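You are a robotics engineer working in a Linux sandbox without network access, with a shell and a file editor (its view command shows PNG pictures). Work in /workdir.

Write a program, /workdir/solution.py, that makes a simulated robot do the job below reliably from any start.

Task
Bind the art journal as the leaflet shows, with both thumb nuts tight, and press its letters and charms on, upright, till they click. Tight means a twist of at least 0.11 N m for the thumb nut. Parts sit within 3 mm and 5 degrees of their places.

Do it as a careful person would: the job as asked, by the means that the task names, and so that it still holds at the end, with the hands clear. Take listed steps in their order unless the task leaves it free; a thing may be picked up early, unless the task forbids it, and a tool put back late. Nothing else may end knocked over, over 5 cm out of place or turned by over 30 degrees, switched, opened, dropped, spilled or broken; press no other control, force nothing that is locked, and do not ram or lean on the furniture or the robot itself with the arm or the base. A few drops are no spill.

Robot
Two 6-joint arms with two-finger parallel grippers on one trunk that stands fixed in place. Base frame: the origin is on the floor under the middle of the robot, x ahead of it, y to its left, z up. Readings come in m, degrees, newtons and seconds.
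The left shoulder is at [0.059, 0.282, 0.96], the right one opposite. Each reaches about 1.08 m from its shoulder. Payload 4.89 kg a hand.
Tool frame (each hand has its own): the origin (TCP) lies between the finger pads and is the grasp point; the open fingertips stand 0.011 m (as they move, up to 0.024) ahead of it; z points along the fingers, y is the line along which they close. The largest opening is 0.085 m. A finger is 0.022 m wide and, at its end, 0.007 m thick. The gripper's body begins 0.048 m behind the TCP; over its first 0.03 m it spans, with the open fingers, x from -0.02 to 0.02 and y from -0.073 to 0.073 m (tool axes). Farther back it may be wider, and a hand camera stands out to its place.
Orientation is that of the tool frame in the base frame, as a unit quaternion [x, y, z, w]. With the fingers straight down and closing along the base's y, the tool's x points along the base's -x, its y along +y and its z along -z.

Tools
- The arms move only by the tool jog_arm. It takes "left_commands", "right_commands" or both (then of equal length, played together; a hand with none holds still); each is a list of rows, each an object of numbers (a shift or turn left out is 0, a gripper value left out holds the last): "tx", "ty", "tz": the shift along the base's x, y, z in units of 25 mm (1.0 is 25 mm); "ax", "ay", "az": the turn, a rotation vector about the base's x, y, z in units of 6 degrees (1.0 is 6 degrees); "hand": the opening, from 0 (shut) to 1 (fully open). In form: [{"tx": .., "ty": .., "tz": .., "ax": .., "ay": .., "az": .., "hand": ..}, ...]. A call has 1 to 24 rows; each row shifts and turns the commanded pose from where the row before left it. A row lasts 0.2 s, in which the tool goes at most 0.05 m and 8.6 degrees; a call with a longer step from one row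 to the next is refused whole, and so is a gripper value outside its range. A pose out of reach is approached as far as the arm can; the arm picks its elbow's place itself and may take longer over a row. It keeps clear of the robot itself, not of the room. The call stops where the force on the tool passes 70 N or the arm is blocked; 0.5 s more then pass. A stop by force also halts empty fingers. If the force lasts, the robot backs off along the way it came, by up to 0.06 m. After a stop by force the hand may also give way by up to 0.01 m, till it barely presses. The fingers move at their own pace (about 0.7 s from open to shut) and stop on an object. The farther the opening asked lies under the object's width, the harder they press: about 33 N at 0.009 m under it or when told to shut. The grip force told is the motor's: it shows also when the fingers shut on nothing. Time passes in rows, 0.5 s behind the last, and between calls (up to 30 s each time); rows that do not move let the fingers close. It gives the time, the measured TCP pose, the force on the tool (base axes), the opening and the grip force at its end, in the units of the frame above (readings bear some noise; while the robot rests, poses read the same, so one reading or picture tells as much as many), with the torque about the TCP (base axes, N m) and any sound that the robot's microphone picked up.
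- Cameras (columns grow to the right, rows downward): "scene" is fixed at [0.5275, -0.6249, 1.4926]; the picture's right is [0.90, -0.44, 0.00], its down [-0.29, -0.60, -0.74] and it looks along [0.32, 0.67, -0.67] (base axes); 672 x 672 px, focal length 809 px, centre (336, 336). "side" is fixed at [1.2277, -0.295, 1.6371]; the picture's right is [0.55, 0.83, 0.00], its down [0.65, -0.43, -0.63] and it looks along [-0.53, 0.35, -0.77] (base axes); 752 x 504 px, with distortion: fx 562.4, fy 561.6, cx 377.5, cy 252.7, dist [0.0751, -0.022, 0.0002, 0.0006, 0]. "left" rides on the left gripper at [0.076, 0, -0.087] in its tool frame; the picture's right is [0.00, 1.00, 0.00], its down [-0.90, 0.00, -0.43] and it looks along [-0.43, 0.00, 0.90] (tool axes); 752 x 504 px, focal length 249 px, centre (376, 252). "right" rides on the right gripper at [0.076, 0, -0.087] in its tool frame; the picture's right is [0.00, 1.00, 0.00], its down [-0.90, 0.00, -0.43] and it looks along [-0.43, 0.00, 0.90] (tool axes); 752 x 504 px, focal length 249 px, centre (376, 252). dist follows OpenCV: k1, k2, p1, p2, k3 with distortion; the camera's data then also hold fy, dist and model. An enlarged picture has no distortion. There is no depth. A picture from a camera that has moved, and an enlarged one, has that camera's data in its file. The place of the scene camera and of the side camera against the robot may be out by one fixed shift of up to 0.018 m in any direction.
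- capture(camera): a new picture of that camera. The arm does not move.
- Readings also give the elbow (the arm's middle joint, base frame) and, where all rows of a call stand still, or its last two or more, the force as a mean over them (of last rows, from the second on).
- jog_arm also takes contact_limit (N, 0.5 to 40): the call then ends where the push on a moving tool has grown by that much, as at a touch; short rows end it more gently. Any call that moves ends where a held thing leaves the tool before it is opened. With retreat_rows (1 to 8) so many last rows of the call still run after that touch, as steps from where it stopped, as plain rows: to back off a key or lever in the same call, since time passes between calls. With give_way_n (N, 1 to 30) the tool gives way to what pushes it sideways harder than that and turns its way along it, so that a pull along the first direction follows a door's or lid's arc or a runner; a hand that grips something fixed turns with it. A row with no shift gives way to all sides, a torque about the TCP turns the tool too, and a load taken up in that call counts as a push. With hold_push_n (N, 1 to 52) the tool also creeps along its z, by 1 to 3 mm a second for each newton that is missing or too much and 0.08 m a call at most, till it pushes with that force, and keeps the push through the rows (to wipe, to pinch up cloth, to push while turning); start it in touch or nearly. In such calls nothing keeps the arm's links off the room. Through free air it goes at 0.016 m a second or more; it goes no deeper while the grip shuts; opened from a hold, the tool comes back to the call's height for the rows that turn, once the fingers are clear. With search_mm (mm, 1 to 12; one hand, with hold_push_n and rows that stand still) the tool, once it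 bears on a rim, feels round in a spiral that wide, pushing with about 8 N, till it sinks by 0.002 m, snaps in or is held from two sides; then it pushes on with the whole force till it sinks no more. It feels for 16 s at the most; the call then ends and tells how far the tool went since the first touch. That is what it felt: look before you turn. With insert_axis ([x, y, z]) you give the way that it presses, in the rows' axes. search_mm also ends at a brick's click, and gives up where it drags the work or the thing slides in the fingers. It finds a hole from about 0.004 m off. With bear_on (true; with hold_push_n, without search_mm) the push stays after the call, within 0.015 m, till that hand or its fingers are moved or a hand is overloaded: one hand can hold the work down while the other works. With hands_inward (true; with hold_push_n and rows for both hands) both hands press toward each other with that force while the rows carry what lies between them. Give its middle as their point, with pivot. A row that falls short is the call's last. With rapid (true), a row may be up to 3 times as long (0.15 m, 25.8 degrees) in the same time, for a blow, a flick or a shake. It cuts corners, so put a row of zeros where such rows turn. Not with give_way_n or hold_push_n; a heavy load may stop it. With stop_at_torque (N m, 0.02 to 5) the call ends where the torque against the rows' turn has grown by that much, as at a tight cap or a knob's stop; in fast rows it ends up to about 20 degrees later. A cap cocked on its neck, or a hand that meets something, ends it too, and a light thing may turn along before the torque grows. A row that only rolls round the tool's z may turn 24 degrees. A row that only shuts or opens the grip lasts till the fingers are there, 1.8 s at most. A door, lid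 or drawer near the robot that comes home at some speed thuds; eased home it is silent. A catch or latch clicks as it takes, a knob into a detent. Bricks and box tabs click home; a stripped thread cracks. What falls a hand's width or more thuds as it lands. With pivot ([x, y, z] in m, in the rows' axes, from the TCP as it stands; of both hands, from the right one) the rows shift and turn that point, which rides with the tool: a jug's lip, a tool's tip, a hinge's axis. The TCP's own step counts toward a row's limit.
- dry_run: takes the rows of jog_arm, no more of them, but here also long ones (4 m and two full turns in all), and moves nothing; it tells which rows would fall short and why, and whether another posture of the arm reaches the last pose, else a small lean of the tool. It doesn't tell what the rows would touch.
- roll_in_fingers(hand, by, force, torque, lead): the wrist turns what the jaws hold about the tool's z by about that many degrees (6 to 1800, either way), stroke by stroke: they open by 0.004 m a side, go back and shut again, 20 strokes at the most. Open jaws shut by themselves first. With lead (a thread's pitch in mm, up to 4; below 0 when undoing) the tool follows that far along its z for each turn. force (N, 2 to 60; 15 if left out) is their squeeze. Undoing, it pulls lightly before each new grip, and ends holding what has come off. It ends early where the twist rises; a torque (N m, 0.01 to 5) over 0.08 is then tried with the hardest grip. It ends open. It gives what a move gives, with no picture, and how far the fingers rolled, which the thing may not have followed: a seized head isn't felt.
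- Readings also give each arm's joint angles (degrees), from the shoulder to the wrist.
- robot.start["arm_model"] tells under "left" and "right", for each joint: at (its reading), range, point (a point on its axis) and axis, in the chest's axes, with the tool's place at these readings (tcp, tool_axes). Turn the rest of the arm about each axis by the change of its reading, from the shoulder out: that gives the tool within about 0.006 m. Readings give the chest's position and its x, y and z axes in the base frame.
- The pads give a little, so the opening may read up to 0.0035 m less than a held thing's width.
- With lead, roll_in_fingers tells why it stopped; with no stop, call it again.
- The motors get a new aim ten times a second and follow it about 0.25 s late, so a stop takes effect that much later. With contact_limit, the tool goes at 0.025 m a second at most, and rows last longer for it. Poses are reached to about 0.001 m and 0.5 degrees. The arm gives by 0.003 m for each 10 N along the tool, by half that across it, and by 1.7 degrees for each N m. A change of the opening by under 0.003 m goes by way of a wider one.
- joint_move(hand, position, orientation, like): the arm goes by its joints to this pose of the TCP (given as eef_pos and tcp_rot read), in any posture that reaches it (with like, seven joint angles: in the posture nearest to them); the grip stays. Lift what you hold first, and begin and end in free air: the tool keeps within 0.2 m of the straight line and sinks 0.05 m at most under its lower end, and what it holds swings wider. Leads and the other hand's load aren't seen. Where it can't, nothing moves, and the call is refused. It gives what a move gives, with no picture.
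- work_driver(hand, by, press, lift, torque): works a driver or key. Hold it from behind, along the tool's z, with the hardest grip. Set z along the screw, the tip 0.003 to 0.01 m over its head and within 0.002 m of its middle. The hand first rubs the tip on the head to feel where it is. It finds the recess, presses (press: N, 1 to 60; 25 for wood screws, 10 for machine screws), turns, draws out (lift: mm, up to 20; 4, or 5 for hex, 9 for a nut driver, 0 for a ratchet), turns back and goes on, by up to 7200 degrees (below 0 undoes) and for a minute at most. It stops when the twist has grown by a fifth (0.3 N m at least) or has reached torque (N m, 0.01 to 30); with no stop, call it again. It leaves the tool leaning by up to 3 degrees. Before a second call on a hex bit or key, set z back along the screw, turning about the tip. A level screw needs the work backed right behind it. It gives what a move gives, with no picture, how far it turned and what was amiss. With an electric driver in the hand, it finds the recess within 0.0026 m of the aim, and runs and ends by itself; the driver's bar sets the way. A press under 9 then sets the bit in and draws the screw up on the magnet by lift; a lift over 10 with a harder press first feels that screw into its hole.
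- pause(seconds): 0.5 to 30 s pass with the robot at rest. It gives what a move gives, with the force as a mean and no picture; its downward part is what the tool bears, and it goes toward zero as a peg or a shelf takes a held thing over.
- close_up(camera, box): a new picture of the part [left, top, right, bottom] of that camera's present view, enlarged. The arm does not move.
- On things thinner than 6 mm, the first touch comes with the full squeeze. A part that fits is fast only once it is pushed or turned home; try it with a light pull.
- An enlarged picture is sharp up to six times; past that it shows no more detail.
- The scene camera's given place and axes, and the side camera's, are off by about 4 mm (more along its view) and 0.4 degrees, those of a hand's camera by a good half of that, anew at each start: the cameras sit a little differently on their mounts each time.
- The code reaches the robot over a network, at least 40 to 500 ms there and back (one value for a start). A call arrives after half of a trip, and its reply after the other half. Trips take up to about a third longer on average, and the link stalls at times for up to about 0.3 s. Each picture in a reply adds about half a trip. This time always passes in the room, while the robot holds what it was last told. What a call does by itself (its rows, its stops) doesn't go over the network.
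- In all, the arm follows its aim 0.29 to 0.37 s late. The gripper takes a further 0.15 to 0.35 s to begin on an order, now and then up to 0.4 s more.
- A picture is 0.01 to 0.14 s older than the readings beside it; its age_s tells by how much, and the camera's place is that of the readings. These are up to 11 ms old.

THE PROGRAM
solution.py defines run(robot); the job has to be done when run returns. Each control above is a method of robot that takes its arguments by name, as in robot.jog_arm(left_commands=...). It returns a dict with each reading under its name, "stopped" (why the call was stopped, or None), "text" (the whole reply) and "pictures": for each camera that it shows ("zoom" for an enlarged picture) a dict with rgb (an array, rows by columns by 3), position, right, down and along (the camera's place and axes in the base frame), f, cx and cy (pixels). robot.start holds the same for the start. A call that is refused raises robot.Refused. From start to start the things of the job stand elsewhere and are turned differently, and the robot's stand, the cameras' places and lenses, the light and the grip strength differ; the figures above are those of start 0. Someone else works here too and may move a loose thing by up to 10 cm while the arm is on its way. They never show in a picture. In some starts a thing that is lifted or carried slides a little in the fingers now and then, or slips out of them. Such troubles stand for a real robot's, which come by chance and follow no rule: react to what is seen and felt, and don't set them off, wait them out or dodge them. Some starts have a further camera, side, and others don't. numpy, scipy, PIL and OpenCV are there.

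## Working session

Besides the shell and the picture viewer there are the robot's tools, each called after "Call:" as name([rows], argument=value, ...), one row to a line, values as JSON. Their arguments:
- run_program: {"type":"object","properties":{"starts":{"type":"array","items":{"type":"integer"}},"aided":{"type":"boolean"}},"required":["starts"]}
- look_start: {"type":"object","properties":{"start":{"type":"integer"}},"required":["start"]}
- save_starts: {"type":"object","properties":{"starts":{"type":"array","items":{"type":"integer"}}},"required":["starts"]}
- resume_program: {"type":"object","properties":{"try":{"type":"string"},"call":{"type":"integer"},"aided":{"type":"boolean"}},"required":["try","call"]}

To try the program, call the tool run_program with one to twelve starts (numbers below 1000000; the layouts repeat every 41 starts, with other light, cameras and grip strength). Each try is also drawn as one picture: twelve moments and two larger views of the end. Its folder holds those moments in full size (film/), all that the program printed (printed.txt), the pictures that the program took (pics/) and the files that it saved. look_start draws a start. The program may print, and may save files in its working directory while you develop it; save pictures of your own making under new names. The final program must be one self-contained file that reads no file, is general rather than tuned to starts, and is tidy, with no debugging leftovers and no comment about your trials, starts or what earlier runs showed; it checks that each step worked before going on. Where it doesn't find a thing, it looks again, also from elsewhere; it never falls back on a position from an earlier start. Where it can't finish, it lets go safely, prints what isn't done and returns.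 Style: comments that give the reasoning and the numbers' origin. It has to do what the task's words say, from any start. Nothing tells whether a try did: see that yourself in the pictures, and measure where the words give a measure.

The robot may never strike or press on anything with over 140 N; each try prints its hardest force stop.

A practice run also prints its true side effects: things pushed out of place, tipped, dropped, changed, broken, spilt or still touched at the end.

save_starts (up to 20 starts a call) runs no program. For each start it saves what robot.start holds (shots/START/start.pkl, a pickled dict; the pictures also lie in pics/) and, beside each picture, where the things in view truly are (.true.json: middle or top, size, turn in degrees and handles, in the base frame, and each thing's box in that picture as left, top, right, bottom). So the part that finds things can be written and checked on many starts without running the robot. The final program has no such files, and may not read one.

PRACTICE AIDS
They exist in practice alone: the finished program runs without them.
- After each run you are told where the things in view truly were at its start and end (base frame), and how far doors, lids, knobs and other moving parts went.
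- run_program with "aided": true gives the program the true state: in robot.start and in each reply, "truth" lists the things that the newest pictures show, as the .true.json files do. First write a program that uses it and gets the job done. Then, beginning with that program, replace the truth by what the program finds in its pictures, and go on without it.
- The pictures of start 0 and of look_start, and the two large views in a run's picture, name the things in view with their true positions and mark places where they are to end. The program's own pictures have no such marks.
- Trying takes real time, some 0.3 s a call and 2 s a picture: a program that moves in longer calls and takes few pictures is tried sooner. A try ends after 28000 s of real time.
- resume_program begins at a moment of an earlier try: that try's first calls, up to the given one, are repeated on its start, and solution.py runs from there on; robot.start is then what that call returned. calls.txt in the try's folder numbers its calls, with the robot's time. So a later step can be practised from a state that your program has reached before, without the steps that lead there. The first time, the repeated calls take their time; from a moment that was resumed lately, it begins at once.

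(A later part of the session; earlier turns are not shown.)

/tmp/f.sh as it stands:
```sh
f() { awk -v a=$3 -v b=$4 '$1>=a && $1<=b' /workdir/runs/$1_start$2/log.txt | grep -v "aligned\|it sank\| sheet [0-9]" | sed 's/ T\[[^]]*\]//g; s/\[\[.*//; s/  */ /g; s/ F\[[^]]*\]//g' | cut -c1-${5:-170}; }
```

Call:
run_program(starts=[33,41,42,43,47,48,49,50,51,37,38,39])

```text
start 33: the program ran to its end; ended at 922 s after 443 calls; force stops 0; side effects: none; picture: runs/026_start33/film.png
truly, at the start (base frame, m): pink journal page middle [0.758, -0.087, 0.843], turned 90.0 degrees; spacer strip middle [0.797, 0.353, 0.8], turned -167.0 degrees; yellow journal page middle [0.758, -0.177, 0.843], turned 90.0 degrees; spacer strip middle [0.716, 0.485, 0.799], turned 0.0 degrees; green journal page middle [0.758, 0.003, 0.843], turned 90.0 degrees; spacer strip middle [0.758, 0.485, 0.799], turned 0.0 degrees; blue journal page middle [0.758, -0.222, 0.843], turned 90.0 degrees; spacer strip middle [0.794, 0.532, 0.798], turned -4.0 degrees; purple journal page middle [0.758, -0.132, 0.843], turned 90.0 degrees; spacer strip middle [0.842, 0.485, 0.799], turned 0.0 degrees; front cover middle [0.758, -0.043, 0.843], turned 90.0 degrees; spine bar middle [0.717, 0.066, 0.792], turned -78.0 degrees; thumb nut middle [0.812, 0.236, 0.795], turned 56.0 degrees; thumb nut middle [0.643, 0.226, 0.786], turned 60.0 degrees; letter tile middle [0.663, 0.162, 0.794], turned 157.0 degrees; letter tile middle [0.828, 0.08, 0.794], turned -89.0 degrees
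truly, at the end (base frame, m): pink journal page middle [0.756, 0.16, 0.826], turned -91.0 degrees; spacer strip middle [0.758, 0.204, 0.853], turned -91.0 degrees; yellow journal page middle [0.756, 0.16, 0.833], turned -91.0 degrees; spacer strip middle [0.758, 0.204, 0.827], turned -89.0 degrees; green journal page middle [0.757, 0.16, 0.839], turned -91.0 degrees; spacer strip middle [0.758, 0.205, 0.834], turned -90.0 degrees; blue journal page middle [0.756, 0.16, 0.845], turned -91.0 degrees; spacer strip middle [0.757, 0.204, 0.846], turned -90.0 degrees; purple journal page middle [0.757, 0.16, 0.852], turned -90.0 degrees; spacer strip middle [0.758, 0.204, 0.84], turned -90.0 degrees; front cover middle [0.757, 0.16, 0.859], turned -91.0 degrees; spine bar middle [0.757, 0.204, 0.862], turned -90.0 degrees; thumb nut middle [0.718, 0.204, 0.871], turned -84.0 degrees; thumb nut middle [0.798, 0.204, 0.871], turned -152.0 degrees; letter tile middle [0.706, 0.127, 0.865], turned -91.0 degrees; letter tile middle [0.706, 0.149, 0.864], turned -91.0 degrees
Trying again: the letter D has slid too far in the fingers.
The journal is bound, and its letters and charms are on.

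start 41: the program ran to its end; ended at 1086 s after 484 calls; force stops 0; side effects: none; picture: runs/026_start41/film.png
truly, at the start (base frame, m): pink journal page middle [0.808, -0.187, 0.843], turned 90.0 degrees; spacer strip middle [0.731, 0.453, 0.798], turned -173.0 degrees; yellow journal page middle [0.808, -0.277, 0.843], turned 90.0 degrees; spacer strip middle [0.766, 0.385, 0.799], turned 0.0 degrees; green journal page middle [0.808, -0.097, 0.843], turned 90.0 degrees; spacer strip middle [0.808, 0.385, 0.799], turned 0.0 degrees; blue journal page middle [0.808, -0.322, 0.843], turned 90.0 degrees; spacer strip middle [0.929, 0.431, 0.782], turned -173.0 degrees; purple journal page middle [0.808, -0.232, 0.843], turned 90.0 degrees; spacer strip middle [0.892, 0.385, 0.799], turned 0.0 degrees; front cover middle [0.808, -0.143, 0.843], turned 90.0 degrees; spine bar middle [0.808, 0.166, 0.8], turned -90.0 degrees; thumb nut middle [0.773, 0.239, 0.795], turned 22.0 degrees; thumb nut middle [0.824, 0.203, 0.795], turned 124.0 degrees; letter tile middle [0.705, 0.252, 0.794], turned -179.0 degrees; letter tile middle [0.816, 0.267, 0.794], turned 130.0 degrees
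truly, at the end (base frame, m): pink journal page middle [0.806, 0.06, 0.826], turned -91.0 degrees; spacer strip middle [0.807, 0.103, 0.846], turned -90.0 degrees; yellow journal page middle [0.806, 0.06, 0.833], turned -91.0 degrees; spacer strip middle [0.808, 0.104, 0.833], turned -90.0 degrees; green journal page middle [0.806, 0.06, 0.839], turned -91.0 degrees; spacer strip middle [0.807, 0.105, 0.827], turned -90.0 degrees; blue journal page middle [0.806, 0.06, 0.846], turned -91.0 degrees; spacer strip middle [0.808, 0.104, 0.852], turned -90.0 degrees; purple journal page middle [0.806, 0.06, 0.852], turned -91.0 degrees; spacer strip middle [0.807, 0.104, 0.84], turned -90.0 degrees; front cover middle [0.806, 0.06, 0.86], turned -91.0 degrees; spine bar middle [0.808, 0.105, 0.861], turned -90.0 degrees; thumb nut middle [0.848, 0.104, 0.871], turned -61.0 degrees; thumb nut middle [0.768, 0.104, 0.871], turned 77.0 degrees; letter tile middle [0.756, 0.027, 0.866], turned -91.0 degrees; letter tile middle [0.756, 0.049, 0.866], turned -91.0 degrees
The journal is bound, and its letters and charms are on.

start 42: the program ran to its end; ended at 1049 s after 495 calls; force stops 0; side effects: none; picture: runs/026_start42/film.png
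truly, at the start (base frame, m): pink journal page middle [0.758, -0.237, 0.843], turned 90.0 degrees; spacer strip middle [0.825, 0.267, 0.8], turned -178.0 degrees; yellow journal page middle [0.758, -0.327, 0.843], turned 90.0 degrees; spacer strip middle [0.751, 0.338, 0.799], turned -25.0 degrees; green journal page middle [0.758, -0.147, 0.843], turned 90.0 degrees; spacer strip middle [0.872, 0.424, 0.787], turned -107.0 degrees; blue journal page middle [0.758, -0.372, 0.843], turned 90.0 degrees; spacer strip middle [0.8, 0.335, 0.799], turned 0.0 degrees; purple journal page middle [0.758, -0.282, 0.843], turned 90.0 degrees; spacer strip middle [0.843, 0.335, 0.799], turned 1.0 degrees; front cover middle [0.758, -0.193, 0.843], turned 90.0 degrees; spine bar middle [0.744, 0.149, 0.797], turned 75.0 degrees; thumb nut middle [0.663, -0.039, 0.795], turned 110.0 degrees; thumb nut middle [0.848, -0.025, 0.795], turned 176.0 degrees; letter tile middle [0.738, 0.175, 0.794], turned 160.0 degrees; letter tile middle [0.761, 0.291, 0.794], turned 95.0 degrees
truly, at the end (base frame, m): pink journal page middle [0.756, 0.01, 0.826], turned -91.0 degrees; spacer strip middle [0.758, 0.054, 0.846], turned -90.0 degrees; yellow journal page middle [0.756, 0.01, 0.833], turned -91.0 degrees; spacer strip middle [0.758, 0.054, 0.833], turned -89.0 degrees; green journal page middle [0.756, 0.01, 0.839], turned -91.0 degrees; spacer strip middle [0.758, 0.054, 0.852], turned -90.0 degrees; blue journal page middle [0.756, 0.01, 0.846], turned -91.0 degrees; spacer strip middle [0.758, 0.054, 0.827], turned -90.0 degrees; purple journal page middle [0.756, 0.01, 0.852], turned -91.0 degrees; spacer strip middle [0.757, 0.054, 0.84], turned 90.0 degrees; front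 cover middle [0.756, 0.01, 0.86], turned -91.0 degrees; spine bar middle [0.757, 0.055, 0.862], turned 91.0 degrees; thumb nut middle [0.718, 0.054, 0.871], turned 34.0 degrees; thumb nut middle [0.798, 0.054, 0.871], turned 116.0 degrees; letter tile middle [0.706, -0.022, 0.868], turned -91.0 degrees; letter tile middle [0.706, -0.001, 0.865], turned -91.0 degrees
Trying again: the fingers do not get round the thumb nut.
The journal is bound, and its letters and charms are on.

start 43: the program ran to its end; ended at 1016 s after 491 calls; force stops 0; side effects: none; picture: runs/026_start43/film.png
truly, at the start (base frame, m): pink journal page middle [0.758, -0.137, 0.843], turned 90.0 degrees; spacer strip middle [0.753, 0.309, 0.791], turned -136.0 degrees; yellow journal page middle [0.758, -0.227, 0.843], turned 90.0 degrees; spacer strip middle [0.751, 0.425, 0.799], turned -160.0 degrees; green journal page middle [0.758, -0.047, 0.843], turned 90.0 degrees; spacer strip middle [0.876, 0.492, 0.782], turned 0.0 degrees; blue journal page middle [0.758, -0.272, 0.843], turned 90.0 degrees; spacer strip middle [0.8, 0.435, 0.799], turned 0.0 degrees; purple journal page middle [0.758, -0.182, 0.843], turned 90.0 degrees; spacer strip middle [0.842, 0.435, 0.799], turned 0.0 degrees; front cover middle [0.758, -0.093, 0.843], turned 90.0 degrees; spine bar middle [0.758, 0.216, 0.8], turned -90.0 degrees; thumb nut middle [0.735, 0.032, 0.795], turned 164.0 degrees; thumb nut middle [0.762, 0.548, 0.786], turned -60.0 degrees; letter tile middle [0.647, 0.206, 0.791], turned -77.0 degrees; letter tile middle [0.838, 0.543, 0.785], turned 79.0 degrees
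truly, at the end (base frame, m): pink journal page middle [0.757, 0.11, 0.826], turned -91.0 degrees; spacer strip middle [0.759, 0.154, 0.827], turned -90.0 degrees; yellow journal page middle [0.756, 0.11, 0.833], turned -91.0 degrees; spacer strip middle [0.758, 0.153, 0.834], turned -90.0 degrees; green journal page middle [0.757, 0.11, 0.839], turned -91.0 degrees; spacer strip middle [0.758, 0.154, 0.853], turned -90.0 degrees; blue journal page middle [0.757, 0.11, 0.845], turned -91.0 degrees; spacer strip middle [0.757, 0.153, 0.84], turned -90.0 degrees; purple journal page middle [0.757, 0.11, 0.852], turned -91.0 degrees; spacer strip middle [0.759, 0.153, 0.846], turned 90.0 degrees; front cover middle [0.757, 0.11, 0.859], turned -91.0 degrees; spine bar middle [0.758, 0.154, 0.862], turned -91.0 degrees; thumb nut middle [0.718, 0.154, 0.872], turned 26.0 degrees; thumb nut middle [0.798, 0.154, 0.872], turned 105.0 degrees; letter tile middle [0.706, 0.076, 0.864], turned -91.0 degrees; letter tile middle [0.706, 0.098, 0.864], turned -91.0 degrees
Trying again: the spacer strip is not where it was seen.
Trying again: the letter D has slid too far in the fingers.
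Trying again: the letter D has slid too far in the fingers.
The journal is bound, and its letters and charms are on.

start 47: the program ran to its end; ended at 309 s after 172 calls; force stops 0; side effects: none; picture: runs/026_start47/film.png
truly, at the start (base frame, m): pink journal page middle [0.758, -0.187, 0.843], turned 90.0 degrees; spacer strip middle [0.674, 0.385, 0.799], turned 0.0 degrees; yellow journal page middle [0.758, -0.277, 0.843], turned 90.0 degrees; spacer strip middle [0.643, 0.48, 0.782], turned 180.0 degrees; green journal page middle [0.758, -0.097, 0.843], turned 90.0 degrees; spacer strip middle [0.828, 0.334, 0.798], turned -7.0 degrees; blue journal page middle [0.758, -0.322, 0.843], turned 90.0 degrees; spacer strip middle [0.886, 0.384, 0.782], turned 9.0 degrees; purple journal page middle [0.758, -0.232, 0.843], turned 90.0 degrees; spacer strip middle [0.808, 0.423, 0.797], turned 172.0 degrees; front cover middle [0.758, -0.143, 0.843], turned 91.0 degrees; spine bar middle [0.758, 0.166, 0.8], turned -90.0 degrees; thumb nut middle [0.681, 0.203, 0.795], turned 45.0 degrees; thumb nut middle [0.656, 0.112, 0.795], turned 73.0 degrees; letter tile middle [0.678, 0.275, 0.794], turned -90.0 degrees; letter tile middle [0.772, 0.223, 0.794], turned 47.0 degrees
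truly, at the end (base frame, m): pink journal page middle [0.757, 0.059, 0.826], turned -91.0 degrees; spacer strip middle [0.759, 0.103, 0.831], turned -90.0 degrees; yellow journal page middle [0.758, -0.277, 0.843], turned 90.0 degrees; spacer strip middle [0.755, 0.12, 0.827], turned 115.0 degrees; green journal page middle [0.758, -0.097, 0.843], turned 90.0 degrees; spacer strip middle [0.828, 0.334, 0.798], turned -7.0 degrees; blue journal page middle [0.758, -0.322, 0.843], turned 90.0 degrees; spacer strip middle [0.886, 0.384, 0.782], turned 9.0 degrees; purple journal page middle [0.758, -0.232, 0.843], turned 90.0 degrees; spacer strip middle [0.808, 0.423, 0.797], turned 172.0 degrees; front cover middle [0.758, -0.143, 0.843], turned 90.0 degrees; spine bar middle [0.758, 0.166, 0.8], turned -90.0 degrees; thumb nut middle [0.681, 0.203, 0.795], turned 45.0 degrees; thumb nut middle [0.656, 0.112, 0.795], turned 73.0 degrees; letter tile middle [0.678, 0.275, 0.794], turned -90.0 degrees; letter tile middle [0.772, 0.223, 0.794], turned 47.0 degrees
Trying again: the spacer strip slipped out of the fingers.
Trying again: the spacer strip does not lie flat on the stack.
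Trying again: the spacer strip does not lie flat on the stack.
Trying again: the spacer strip does not lie flat on the stack.
Trying again: the spacer strip does not lie flat on the stack.
Trying again: the spacer strip does not lie flat on the stack.
Trying again: the spacer strip does not lie flat on the stack.
Trying again: the spacer strip does not lie flat on the stack.
Stopped: the spacer strip does not lie flat on the stack. Not done: the spacer strip on the pink page, the yellow page, the spacer strip on the yellow page, the green page, the spacer strip on the green page, the blue page, the spacer strip on the blue page, the purple page, the spacer strip on the purple page, the front cover, the spine bar on the front cover, the near thumb nut, the far thumb nut, tightening the near thumb nut again, measuring the cover's studs, the letter D, the letter A, the letter D, the books charm, the heart charm, the bear charm, the last check.

start 48: the program ran to its end; ended at 431 s after 203 calls; force stops 0; side effects: none; picture: runs/026_start48/film.png
truly, at the start (base frame, m): pink journal page middle [0.708, -0.287, 0.843], turned 90.0 degrees; spacer strip middle [0.624, 0.285, 0.799], turned 0.0 degrees; yellow journal page middle [0.708, -0.377, 0.843], turned 90.0 degrees; spacer strip middle [0.668, 0.321, 0.797], turned 171.0 degrees; green journal page middle [0.708, -0.197, 0.843], turned 90.0 degrees; spacer strip middle [0.708, 0.285, 0.799], turned 0.0 degrees; blue journal page middle [0.708, -0.422, 0.843], turned 90.0 degrees; spacer strip middle [0.751, 0.308, 0.797], turned -176.0 degrees; purple journal page middle [0.708, -0.332, 0.843], turned 90.0 degrees; spacer strip middle [0.792, 0.285, 0.799], turned 0.0 degrees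; front cover middle [0.708, -0.243, 0.843], turned 90.0 degrees; spine bar middle [0.708, 0.066, 0.8], turned -90.0 degrees; thumb nut middle [0.675, 0.175, 0.795], turned -90.0 degrees; thumb nut middle [0.786, 0.12, 0.795], turned -90.0 degrees; letter tile middle [0.631, 0.11, 0.794], turned 164.0 degrees; letter tile middle [0.68, 0.12, 0.794], turned -90.0 degrees
truly, at the end (base frame, m): pink journal page middle [0.707, -0.041, 0.826], turned -91.0 degrees; spacer strip middle [0.709, 0.003, 0.834], turned 90.0 degrees; yellow journal page middle [0.707, -0.041, 0.833], turned -91.0 degrees; spacer strip middle [0.668, 0.321, 0.797], turned 171.0 degrees; green journal page middle [0.708, -0.197, 0.843], turned 90.0 degrees; spacer strip middle [0.709, 0.003, 0.827], turned 90.0 degrees; blue journal page middle [0.708, -0.422, 0.843], turned 90.0 degrees; spacer strip middle [0.751, 0.308, 0.797], turned -176.0 degrees; purple journal page middle [0.708, -0.332, 0.843], turned 90.0 degrees; spacer strip middle [0.709, 0.004, 0.838], turned 90.0 degrees; front cover middle [0.708, -0.243, 0.843], turned 90.0 degrees; spine bar middle [0.708, 0.066, 0.8], turned -90.0 degrees; thumb nut middle [0.675, 0.175, 0.795], turned -90.0 degrees; thumb nut middle [0.786, 0.12, 0.795], turned -90.0 degrees; letter tile middle [0.631, 0.11, 0.794], turned 164.0 degrees; letter tile middle [0.68, 0.12, 0.794], turned -90.0 degrees
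Trying again: the spacer strip slipped out of the fingers.
Trying again: the spacer strip does not lie flat on the stack.
Trying again: the spacer strip does not lie flat on the stack.
Trying again: the spacer strip does not lie flat on the stack.
Trying again: the spacer strip does not lie flat on the stack.
Trying again: the spacer strip does not lie flat on the stack.
Trying again: the spacer strip does not lie flat on the stack.
Trying again: the spacer strip does not lie flat on the stack.
Stopped: the spacer strip does not lie flat on the stack. Not done: the spacer strip on the yellow page, the green page, the spacer strip on the green page, the blue page, the spacer strip on the blue page, the purple page, the spacer strip on the purple page, the front cover, the spine bar on the front cover, the near thumb nut, the far thumb nut, tightening the near thumb nut again, measuring the cover's studs, the letter D, the letter A, the letter D, the books charm, the heart charm, the bear charm, the last check.

start 49: the program ran to its end; ended at 975 s after 451 calls; force stops 0; side effects: none; picture: runs/026_start49/film.png
truly, at the start (base frame, m): pink journal page middle [0.708, -0.187, 0.843], turned 90.0 degrees; spacer strip middle [0.673, 0.236, 0.791], turned 61.0 degrees; yellow journal page middle [0.708, -0.277, 0.843], turned 90.0 degrees; spacer strip middle [0.666, 0.385, 0.799], turned 0.0 degrees; green journal page middle [0.708, -0.097, 0.843], turned 90.0 degrees; spacer strip middle [0.708, 0.385, 0.799], turned 0.0 degrees; blue journal page middle [0.708, -0.322, 0.843], turned 90.0 degrees; spacer strip middle [0.75, 0.385, 0.799], turned 0.0 degrees; purple journal page middle [0.708, -0.232, 0.843], turned 90.0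 degrees; spacer strip middle [0.786, 0.436, 0.798], turned -176.0 degrees; front cover middle [0.708, -0.143, 0.843], turned 90.0 degrees; spine bar middle [0.708, 0.166, 0.8], turned -90.0 degrees; thumb nut middle [0.589, 0.319, 0.786], turned -175.0 degrees; thumb nut middle [0.777, 0.203, 0.795], turned 75.0 degrees; letter tile middle [0.612, 0.1, 0.794], turned 15.0 degrees; letter tile middle [0.652, 0.275, 0.794], turned -127.0 degrees
truly, at the end (base frame, m): pink journal page middle [0.707, 0.059, 0.826], turned -91.0 degrees; spacer strip middle [0.709, 0.103, 0.827], turned 89.0 degrees; yellow journal page middle [0.707, 0.059, 0.832], turned -91.0 degrees; spacer strip middle [0.709, 0.103, 0.846], turned -91.0 degrees; green journal page middle [0.707, 0.059, 0.839], turned -91.0 degrees; spacer strip middle [0.709, 0.103, 0.834], turned 91.0 degrees; blue journal page middle [0.707, 0.059, 0.845], turned -91.0 degrees; spacer strip middle [0.708, 0.103, 0.84], turned 90.0 degrees; purple journal page middle [0.707, 0.059, 0.852], turned -90.0 degrees; spacer strip middle [0.708, 0.103, 0.852], turned -90.0 degrees; front cover middle [0.707, 0.059, 0.859], turned -91.0 degrees; spine bar middle [0.708, 0.103, 0.862], turned -91.0 degrees; thumb nut middle [0.668, 0.103, 0.871], turned 127.0 degrees; thumb nut middle [0.748, 0.103, 0.871], turned 154.0 degrees; letter tile middle [0.657, 0.026, 0.865], turned -91.0 degrees; letter tile middle [0.657, 0.048, 0.864], turned -91.0 degrees
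The journal is bound, and its letters and charms are on.

start 50: the program ran to its end; ended at 1001 s after 481 calls; force stops 0; side effects: none; picture: runs/026_start50/film.png
truly, at the start (base frame, m): pink journal page middle [0.808, -0.187, 0.843], turned 90.0 degrees; spacer strip middle [0.712, 0.312, 0.798], turned 4.0 degrees; yellow journal page middle [0.808, -0.277, 0.843], turned 90.0 degrees; spacer strip middle [0.781, 0.439, 0.799], turned 175.0 degrees; green journal page middle [0.808, -0.097, 0.843], turned 90.0 degrees; spacer strip middle [0.901, 0.295, 0.797], turned -103.0 degrees; blue journal page middle [0.808, -0.322, 0.843], turned 90.0 degrees; spacer strip middle [0.858, 0.406, 0.796], turned 5.0 degrees; purple journal page middle [0.808, -0.232, 0.843], turned 90.0 degrees; spacer strip middle [0.925, 0.448, 0.782], turned -173.0 degrees; front cover middle [0.808, -0.143, 0.843], turned 90.0 degrees; spine bar middle [0.763, 0.159, 0.799], turned -70.0 degrees; thumb nut middle [0.775, 0.275, 0.795], turned -90.0 degrees; thumb nut middle [0.881, -0.05, 0.795], turned 0.0 degrees; letter tile middle [0.725, 0.478, 0.79], turned -78.0 degrees; letter tile middle [0.894, 0.182, 0.794], turned 10.0 degrees
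truly, at the end (base frame, m): pink journal page middle [0.806, 0.06, 0.826], turned -91.0 degrees; spacer strip middle [0.808, 0.104, 0.84], turned 89.0 degrees; yellow journal page middle [0.806, 0.06, 0.833], turned -91.0 degrees; spacer strip middle [0.808, 0.104, 0.834], turned 90.0 degrees; green journal page middle [0.807, 0.06, 0.839], turned -91.0 degrees; spacer strip middle [0.808, 0.103, 0.852], turned -90.0 degrees; blue journal page middle [0.806, 0.06, 0.845], turned -91.0 degrees; spacer strip middle [0.808, 0.104, 0.827], turned 90.0 degrees; purple journal page middle [0.807, 0.06, 0.852], turned -91.0 degrees; spacer strip middle [0.808, 0.104, 0.846], turned -91.0 degrees; front cover middle [0.806, 0.06, 0.859], turned -91.0 degrees; spine bar middle [0.807, 0.104, 0.862], turned -90.0 degrees; thumb nut middle [0.848, 0.104, 0.871], turned -37.0 degrees; thumb nut middle [0.768, 0.104, 0.871], turned -4.0 degrees; letter tile middle [0.756, 0.026, 0.865], turned -91.0 degrees; letter tile middle [0.756, 0.048, 0.864], turned -91.0 degrees
Trying again: the spacer strip slipped out of the fingers.
Trying again: the heart charm has slid too far in the fingers.
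The journal is bound, and its letters and charms are on.

start 51: the program ran to its end; ended at 931 s after 472 calls; force stops 0; side effects: none; picture: runs/026_start51/film.png
truly, at the start (base frame, m): pink journal page middle [0.708, -0.287, 0.843], turned 90.0 degrees; spacer strip middle [0.64, 0.309, 0.797], turned 26.0 degrees; yellow journal page middle [0.708, -0.377, 0.843], turned 90.0 degrees; spacer strip middle [0.731, 0.303, 0.796], turned -31.0 degrees; green journal page middle [0.708, -0.197, 0.843], turned 90.0 degrees; spacer strip middle [0.778, 0.183, 0.801], turned -91.0 degrees; blue journal page middle [0.708, -0.422, 0.843], turned 90.0 degrees; spacer strip middle [0.683, 0.135, 0.797], turned -86.0 degrees; purple journal page middle [0.708, -0.332, 0.843], turned 90.0 degrees; spacer strip middle [0.792, 0.285, 0.799], turned 0.0 degrees; front cover middle [0.708, -0.243, 0.843], turned 90.0 degrees; spine bar middle [0.708, 0.066, 0.8], turned -90.0 degrees; thumb nut middle [0.591, -0.06, 0.786], turned -169.0 degrees; thumb nut middle [0.695, -0.127, 0.795], turned -19.0 degrees; letter tile middle [0.829, 0.276, 0.785], turned 141.0 degrees; letter tile middle [0.68, 0.12, 0.794], turned -90.0 degrees
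truly, at the end (base frame, m): pink journal page middle [0.707, -0.04, 0.826], turned -91.0 degrees; spacer strip middle [0.708, 0.004, 0.846], turned 90.0 degrees; yellow journal page middle [0.707, -0.04, 0.833], turned -91.0 degrees; spacer strip middle [0.708, 0.005, 0.84], turned -90.0 degrees; green journal page middle [0.707, -0.04, 0.839], turned -91.0 degrees; spacer strip middle [0.708, 0.004, 0.827], turned -91.0 degrees; blue journal page middle [0.707, -0.04, 0.845], turned -91.0 degrees; spacer strip middle [0.708, 0.004, 0.853], turned -90.0 degrees; purple journal page middle [0.707, -0.04, 0.852], turned -91.0 degrees; spacer strip middle [0.708, 0.004, 0.834], turned 90.0 degrees; front cover middle [0.707, -0.04, 0.859], turned -91.0 degrees; spine bar middle [0.707, 0.005, 0.862], turned -90.0 degrees; thumb nut middle [0.748, 0.004, 0.871], turned -28.0 degrees; thumb nut middle [0.668, 0.004, 0.871], turned 49.0 degrees; letter tile middle [0.657, -0.073, 0.865], turned -91.0 degrees; letter tile middle [0.657, -0.051, 0.864], turned -91.0 degrees
Trying again: the letter D has slid too far in the fingers.
The journal is bound, and its letters and charms are on.

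start 37: the program ran to its end; ended at 1116 s after 472 calls; force stops 0; side effects: none; picture: runs/026_start37/film.png
truly, at the start (base frame, m): pink journal page middle [0.758, -0.087, 0.843], turned 90.0 degrees; spacer strip middle [0.859, 0.401, 0.797], turned -62.0 degrees; yellow journal page middle [0.758, -0.177, 0.843], turned 90.0 degrees; spacer strip middle [0.739, 0.543, 0.799], turned -5.0 degrees; green journal page middle [0.758, 0.003, 0.843], turned 90.0 degrees; spacer strip middle [0.758, 0.485, 0.799], turned 0.0 degrees; blue journal page middle [0.758, -0.222, 0.843], turned 90.0 degrees; spacer strip middle [0.683, 0.447, 0.797], turned -180.0 degrees; purple journal page middle [0.758, -0.132, 0.843], turned 90.0 degrees; spacer strip middle [0.842, 0.485, 0.799], turned 0.0 degrees; front cover middle [0.758, -0.043, 0.843], turned 90.0 degrees; spine bar middle [0.758, 0.266, 0.8], turned -90.0 degrees; thumb nut middle [0.709, 0.081, 0.795], turned 10.0 degrees; thumb nut middle [0.712, 0.318, 0.795], turned 172.0 degrees; letter tile middle [0.658, 0.086, 0.794], turned 38.0 degrees; letter tile middle [0.752, 0.076, 0.794], turned 108.0 degrees
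truly, at the end (base frame, m): pink journal page middle [0.757, 0.16, 0.826], turned -91.0 degrees; spacer strip middle [0.759, 0.204, 0.84], turned -90.0 degrees; yellow journal page middle [0.757, 0.16, 0.833], turned -91.0 degrees; spacer strip middle [0.758, 0.204, 0.852], turned -90.0 degrees; green journal page middle [0.757, 0.161, 0.839], turned -91.0 degrees; spacer strip middle [0.758, 0.204, 0.846], turned -89.0 degrees; blue journal page middle [0.758, 0.16, 0.846], turned -90.0 degrees; spacer strip middle [0.758, 0.205, 0.833], turned -89.0 degrees; purple journal page middle [0.757, 0.161, 0.852], turned -91.0 degrees; spacer strip middle [0.759, 0.204, 0.827], turned 90.0 degrees; front cover middle [0.757, 0.161, 0.86], turned -91.0 degrees; spine bar middle [0.758, 0.205, 0.861], turned -90.0 degrees; thumb nut middle [0.718, 0.204, 0.871], turned -137.0 degrees; thumb nut middle [0.798, 0.204, 0.871], turned 89.0 degrees; letter tile middle [0.707, 0.172, 0.865], turned -90.0 degrees; letter tile middle [0.707, 0.15, 0.866], turned -91.0 degrees
Trying again: the spacer strip did not come up with the jaws.
The journal is bound, and its letters and charms are on.

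start 38: the program ran to its end; ended at 1067 s after 457 calls; force stops 0; side effects: none; picture: runs/026_start38/film.png
truly, at the start (base frame, m): pink journal page middle [0.758, -0.137, 0.843], turned 90.0 degrees; spacer strip middle [0.675, 0.514, 0.796], turned -20.0 degrees; yellow journal page middle [0.758, -0.227, 0.843], turned 90.0 degrees; spacer strip middle [0.716, 0.435, 0.799], turned 0.0 degrees; green journal page middle [0.758, -0.047, 0.843], turned 90.0 degrees; spacer strip middle [0.758, 0.435, 0.799], turned 0.0 degrees; blue journal page middle [0.758, -0.272, 0.843], turned 90.0 degrees; spacer strip middle [0.8, 0.435, 0.799], turned 0.0 degrees; purple journal page middle [0.758, -0.182, 0.843], turned 90.0 degrees; spacer strip middle [0.842, 0.435, 0.799], turned 0.0 degrees; front cover middle [0.758, -0.093, 0.843], turned 90.0 degrees; spine bar middle [0.774, 0.27, 0.792], turned -1.0 degrees; thumb nut middle [0.683, 0.24, 0.795], turned -44.0 degrees; thumb nut middle [0.846, 0.233, 0.795], turned 72.0 degrees; letter tile middle [0.65, 0.107, 0.793], turned -129.0 degrees; letter tile middle [0.709, 0.296, 0.794], turned 28.0 degrees
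truly, at the end (base frame, m): pink journal page middle [0.757, 0.11, 0.826], turned -91.0 degrees; spacer strip middle [0.757, 0.153, 0.852], turned -90.0 degrees; yellow journal page middle [0.757, 0.11, 0.833], turned -91.0 degrees; spacer strip middle [0.758, 0.154, 0.833], turned 90.0 degrees; green journal page middle [0.757, 0.11, 0.839], turned -91.0 degrees; spacer strip middle [0.758, 0.154, 0.827], turned 91.0 degrees; blue journal page middle [0.757, 0.11, 0.846], turned -91.0 degrees; spacer strip middle [0.758, 0.154, 0.84], turned 90.0 degrees; purple journal page middle [0.757, 0.11, 0.852], turned -91.0 degrees; spacer strip middle [0.758, 0.154, 0.846], turned 89.0 degrees; front cover middle [0.757, 0.11, 0.86], turned -91.0 degrees; spine bar middle [0.758, 0.155, 0.861], turned -90.0 degrees; thumb nut middle [0.718, 0.154, 0.871], turned -93.0 degrees; thumb nut middle [0.798, 0.154, 0.871], turned 35.0 degrees; letter tile middle [0.706, 0.077, 0.867], turned -91.0 degrees; letter tile middle [0.707, 0.099, 0.866], turned -91.0 degrees
The journal is bound, and its letters and charms are on.

start 39: the program ran to its end; ended at 1033 s after 488 calls; force stops 0; side effects: none; picture: runs/026_start39/film.png
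truly, at the start (base frame, m): pink journal page middle [0.808, -0.237, 0.843], turned 90.0 degrees; spacer strip middle [0.826, 0.301, 0.797], turned 0.0 degrees; yellow journal page middle [0.808, -0.327, 0.843], turned 90.0 degrees; spacer strip middle [0.758, 0.38, 0.798], turned -178.0 degrees; green journal page middle [0.808, -0.147, 0.843], turned 90.0 degrees; spacer strip middle [0.808, 0.335, 0.799], turned -1.0 degrees; blue journal page middle [0.808, -0.372, 0.843], turned 90.0 degrees; spacer strip middle [0.881, 0.414, 0.796], turned -173.0 degrees; purple journal page middle [0.808, -0.282, 0.843], turned 90.0 degrees; spacer strip middle [0.926, 0.275, 0.788], turned -16.0 degrees; front cover middle [0.808, -0.193, 0.843], turned 90.0 degrees; spine bar middle [0.807, 0.184, 0.792], turned -90.0 degrees; thumb nut middle [0.761, 0.108, 0.795], turned 98.0 degrees; thumb nut middle [0.707, 0.31, 0.795], turned -146.0 degrees; letter tile middle [0.697, 0.002, 0.791], turned 93.0 degrees; letter tile middle [0.79, -0.112, 0.794], turned 4.0 degrees
truly, at the end (base frame, m): pink journal page middle [0.806, 0.01, 0.826], turned -91.0 degrees; spacer strip middle [0.808, 0.054, 0.834], turned -90.0 degrees; yellow journal page middle [0.806, 0.01, 0.833], turned -91.0 degrees; spacer strip middle [0.808, 0.054, 0.84], turned -90.0 degrees; green journal page middle [0.806, 0.01, 0.839], turned -91.0 degrees; spacer strip middle [0.807, 0.054, 0.827], turned -90.0 degrees; blue journal page middle [0.807, 0.01, 0.845], turned -91.0 degrees; spacer strip middle [0.807, 0.054, 0.846], turned -91.0 degrees; purple journal page middle [0.806, 0.01, 0.852], turned -91.0 degrees; spacer strip middle [0.808, 0.053, 0.852], turned -90.0 degrees; front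 cover middle [0.807, 0.01, 0.859], turned -90.0 degrees; spine bar middle [0.807, 0.054, 0.862], turned -90.0 degrees; thumb nut middle [0.848, 0.054, 0.871], turned -125.0 degrees; thumb nut middle [0.768, 0.054, 0.871], turned 177.0 degrees; letter tile middle [0.756, -0.024, 0.865], turned -91.0 degrees; letter tile middle [0.756, -0.002, 0.864], turned -91.0 degrees
Trying again: the letter D did not come up with the jaws.
Trying again: the bear charm slipped out of the fingers.
The journal is bound, and its letters and charms are on.
```

```bash
cd /workdir; cp -r src /tmp/src_waveC
. /tmp/f.sh; f 026 47 100 200 190; echo; f 026 48 200 320 190
```

```text
 102.5 picked r p[ -70.8 -248.4 223.2] w6.5/28.0
 110.8 load [23] moved 1.2 [-0.7 -0.5 -0.6] [ 0.1 -0.1 0. ] pink page [-1.3 -1. 90.1] y-0.1 t0.3 s0.78 m0.42
 114.2 threaded [-0.5 -0.4 80.1]
 115.9 lowered [ 0.1 0.4 51.9]
 119.0 ===== lay_strip ['spacer strip'] real 242
 119.0 pick spacer strip [-115.1 420.5 -8.4] y90.0 t0.0 s0.87 m0.78 -> l D c34 yaw90 lean0 o28 in[18. -0. 24.]
 127.2 confirm 25 spacer strip [-114.5 420.1 -8.4] y90.0 t0.0 s0.77 m0.64
 131.8 grip l p[-114.9 437.4 15.8] w18.0/29.2
 133.7 picked l p[-115.3 437.3 40.6] w18.0/28.5
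 138.6 STOP the held thing left the tool
 138.6 MISHAP the spacer strip slipped out of the fingers [ 1.1 43.9 92.5] view 25 l p[ 18.4 43.9 116.5] w0.0/22.8 r p[-277.5 -509.8 270.1] w15.0/0.1
 146.5 stock views [26, 27, 28] missing []
 146.5 heart charm [ -22.9 -128.5 5. ] y172.2 t0.0 s0.83 m0.69
 146.5 spacer strip [ 8.7 252.9 12.6] y-0.6 t54.7 s0.67 m0.33
 146.5 pick spacer strip [-83.8 325.3 9.3] y89.9 t0.0 s0.84 m0.71 -> l D c9 yaw90 lean0 o28 in[ 0. 0. 21.]
 151.9 confirm 29 spacer strip [-83.6 325.3 9.3] y90.0 t0.0 s0.97 m0.61
 156.5 grip l p[-84.3 324.4 30.8] w17.8/28.9
 158.2 picked l p[-84.4 324.7 55.6] w17.8/28.7
 162.6 load [30] moved 0.5 [ 0.2 -0.1 -0.1] [ 0. 0.2 -0.1] spacer strip [ 0.6 43. 91. ] y-0.1 t0.3 s0.74 m0.53
 165.5 touch l p[ -0.9 44.1 110.7] w17.8/29.3 short [ 0.2 -0.5 -9.7]
 166.7 load [31] moved 0.7 [ 0.2 0.1 -0.2] [-0. -0.4 0. ] spacer strip [-0.3 44.4 91.3] y-0.1 t0.4 s0.84 m0.54
 170.2 threaded [-0.2 44.1 78.6]
 172.4 lowered [-0. 44.3 46. ]
 172.4 load [32] moved 0.4 [-0.1 -0. 0.2] [ 0. -0.1 -0. ] spacer strip [ 0.1 44.3 45.8] y-0.1 t0.4 s0.87 m0.51
 178.4 touch l p[-0.4 44. 69.1] w0.0/23.3 short [ 0.3 -0. -8.3]
 179.8 pat 4.3
 183.1 FELL SHORT l p[ 0.7 43.9 69. ] w0.0/20.0 [-0. 44. 60.8] [14.3, 44.7, 0.0, 69.8, 114.5, 90.1, 14.6] time_s: 183.1 left_eef_pos: [0.7585, 0.1038, 0.8576] left_tcp_rot: [-0.003, 1.0, 0.0
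 184.5 FELL SHORT l p[ 0.3 44.2 111.4] w0.0/22.7 [ 0.7 43.9 119.1] [14.4, 42.3, 0.0, 67.3, 109.5, 90.2, 14.6] time_s: 184.5 left_eef_pos: [0.7581, 0.1041, 0.9] left_tcp_rot: [-0.003, 1.0, 0.
 184.5 pat 4.2
 184.5 MISHAP the spacer strip does not lie flat on the stack [ 0. 44. 38.2] view 32 l p[ 0.3 44.2 111.4] w0.0/22.7 r p[-277.5 -509.9 270. ] w15.0/0.0
 192.4 stock views [33, 34, 35] missing []
 192.4 FELL INTO
 198.6 touch l p[ 0.2 44.3 69.2] w0.0/23.2 short [-0.3 -0.3 -8.4]
 199.9 pat 4.4

 201.9 threaded [ 0.3 0.3 79.1]
 203.8 lowered [ 0.2 0.8 58.9]
 207.3 ===== lay_strip ['spacer strip'] real 367
 207.3 pick spacer strip [-84.1 324.9 10.2] y90.0 t0.0 s0.86 m0.66 -> l D c9 yaw-90 lean0 o28 in[ 0. 0. 21.]
 216.3 confirm 30 spacer strip [-83.7 325. 10.2] y90.0 t0.0 s0.96 m0.67
 222.0 grip l p[-83.5 324.7 32. ] w18.3/45.3
 224.0 picked l p[-83.7 324.6 56.1] w18.3/45.0
 228.6 load [31] moved 0.9 [-0. 0.3 0.1] [-0. 0.5 -0.1] spacer strip [ 1.2 44.1 91.2] y179.8 t0.6 s0.87 m0.55
 231.3 STOP the held thing left the tool
 231.3 MISHAP the spacer strip slipped out of the fingers [ 0.2 44. 88.9] view 31 l p[ 0.3 43.8 110.7] w0.0/35.8 r p[-226.4 -410.2 270.7] w14.1/0.1
 240.6 stock views [32, 33, 34] missing []
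 240.6 spacer strip [-23.2 240. 19. ] y1.0 t39.8 s0.97 m0.33
 240.6 pick spacer strip [ 83.6 325.1 10.2] y90.0 t0.0 s0.80 m0.73 -> l D c9 yaw-90 lean0 o28 in[ 0. 0. 21.]
 248.3 confirm 35 spacer strip [ 84.2 325.1 10.2] y90.0 t0.0 s0.92 m0.66
 253.7 grip l p[ 84.5 325.3 32. ] w18.2/45.0
 255.7 picked l p[ 84.5 324.9 56.9] w18.2/45.0
 260.4 load [36] moved 0.7 [ 0.1 0.3 -0.1] [-0. 0.4 0.1] spacer strip [-0.5 44.1 91.2] y179.7 t0.2 s0.86 m0.57
 264.7 threaded [-0.5 44. 78.7]
 267.0 lowered [-0.5 44.3 50.2]
 267.0 load [37] moved 0.5 [0.2 0.1 0.1] [-0. -0.2 0.1] spacer strip [-0.7 44.4 50.1] y-179.8 t0.1 s0.84 m0.53
 274.6 touch l p[ 0.4 44.1 74.4] w0.2/36.2 short [-0.4 -0.1 -7.2]
 276.2 pat 3.2
 279.9 FELL SHORT l p[-0.4 43.5 74.4] w0.2/35.0 [-0. 44. 67.2] [22.7, 44.7, 0.0, 69.1, 113.9, 90.0, 22.9] time_s: 279.9 left_eef_pos: [0.7075, 0.0037, 0.8633] left_tcp_rot: [-0.002, 1.0, -0.
 281.6 FELL SHORT l p[ -0.2 43.9 112.3] w0.2/36.1 [ -0.4 43.5 119.2] [22.7, 42.6, 0.0, 66.8, 109.6, 90.0, 23.0] time_s: 281.6 left_eef_pos: [0.7077, 0.0041, 0.9012] left_tcp_rot: [-0.003, 1.
 281.6 pat 3.2
 281.6 MISHAP the spacer strip does not lie flat on the stack [ 0. 44. 44.6] view 37 l p[ -0.2 43.9 112.3] w0.2/36.1 r p[-226.6 -410.2 270.7] w14.1/0.1
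 291.0 stock views [38, 39, 40] missing []
 291.0 spacer strip [-26.9 224.9 30.1] y-1.4 t64.3 s0.83 m0.37
 291.0 FELL INTO
 299.4 touch l p[ 0.6 43.6 74.6] w0.0/35.1 short [-0.6 0.4 -7.4]
 301.0 pat 3.4
 304.7 FELL SHORT l p[ 0.1 43.4 74.2] w0.0/34.7 [-0. 44. 67.2] [22.7, 44.8, 0.0, 68.9, 113.8, 90.1, 22.6] time_s: 304.7 left_eef_pos: [0.708, 0.0036, 0.8631] left_tcp_rot: [0.001, 1.0, 0.0, 
 306.3 FELL SHORT l p[ -0.4 43.1 112.1] w0.0/36.2 [ 0.1 43.4 119.2] [22.7, 42.6, 0.0, 66.7, 109.5, 90.1, 22.7] time_s: 306.3 left_eef_pos: [0.7075, 0.0033, 0.901] left_tcp_rot: [0.001, 1.0, 
 306.3 pat 3.0
 306.3 MISHAP the spacer strip does not lie flat on the stack [ 0. 44. 44.6] view 40 l p[ -0.4 43.1 112.1] w0.0/36.2 r p[-226.5 -410.2 270.7] w14.1/0.0
 315.7 stock views [41, 42, 43] missing []
 315.7 heart charm [-109.7 -43.3 2.6] y-130.3 t42.4 s0.75 m0.53
 315.7 spacer strip [-20.6 242.2 17.4] y4.5 t31.1 s0.96 m0.36
 315.7 FELL INTO
```

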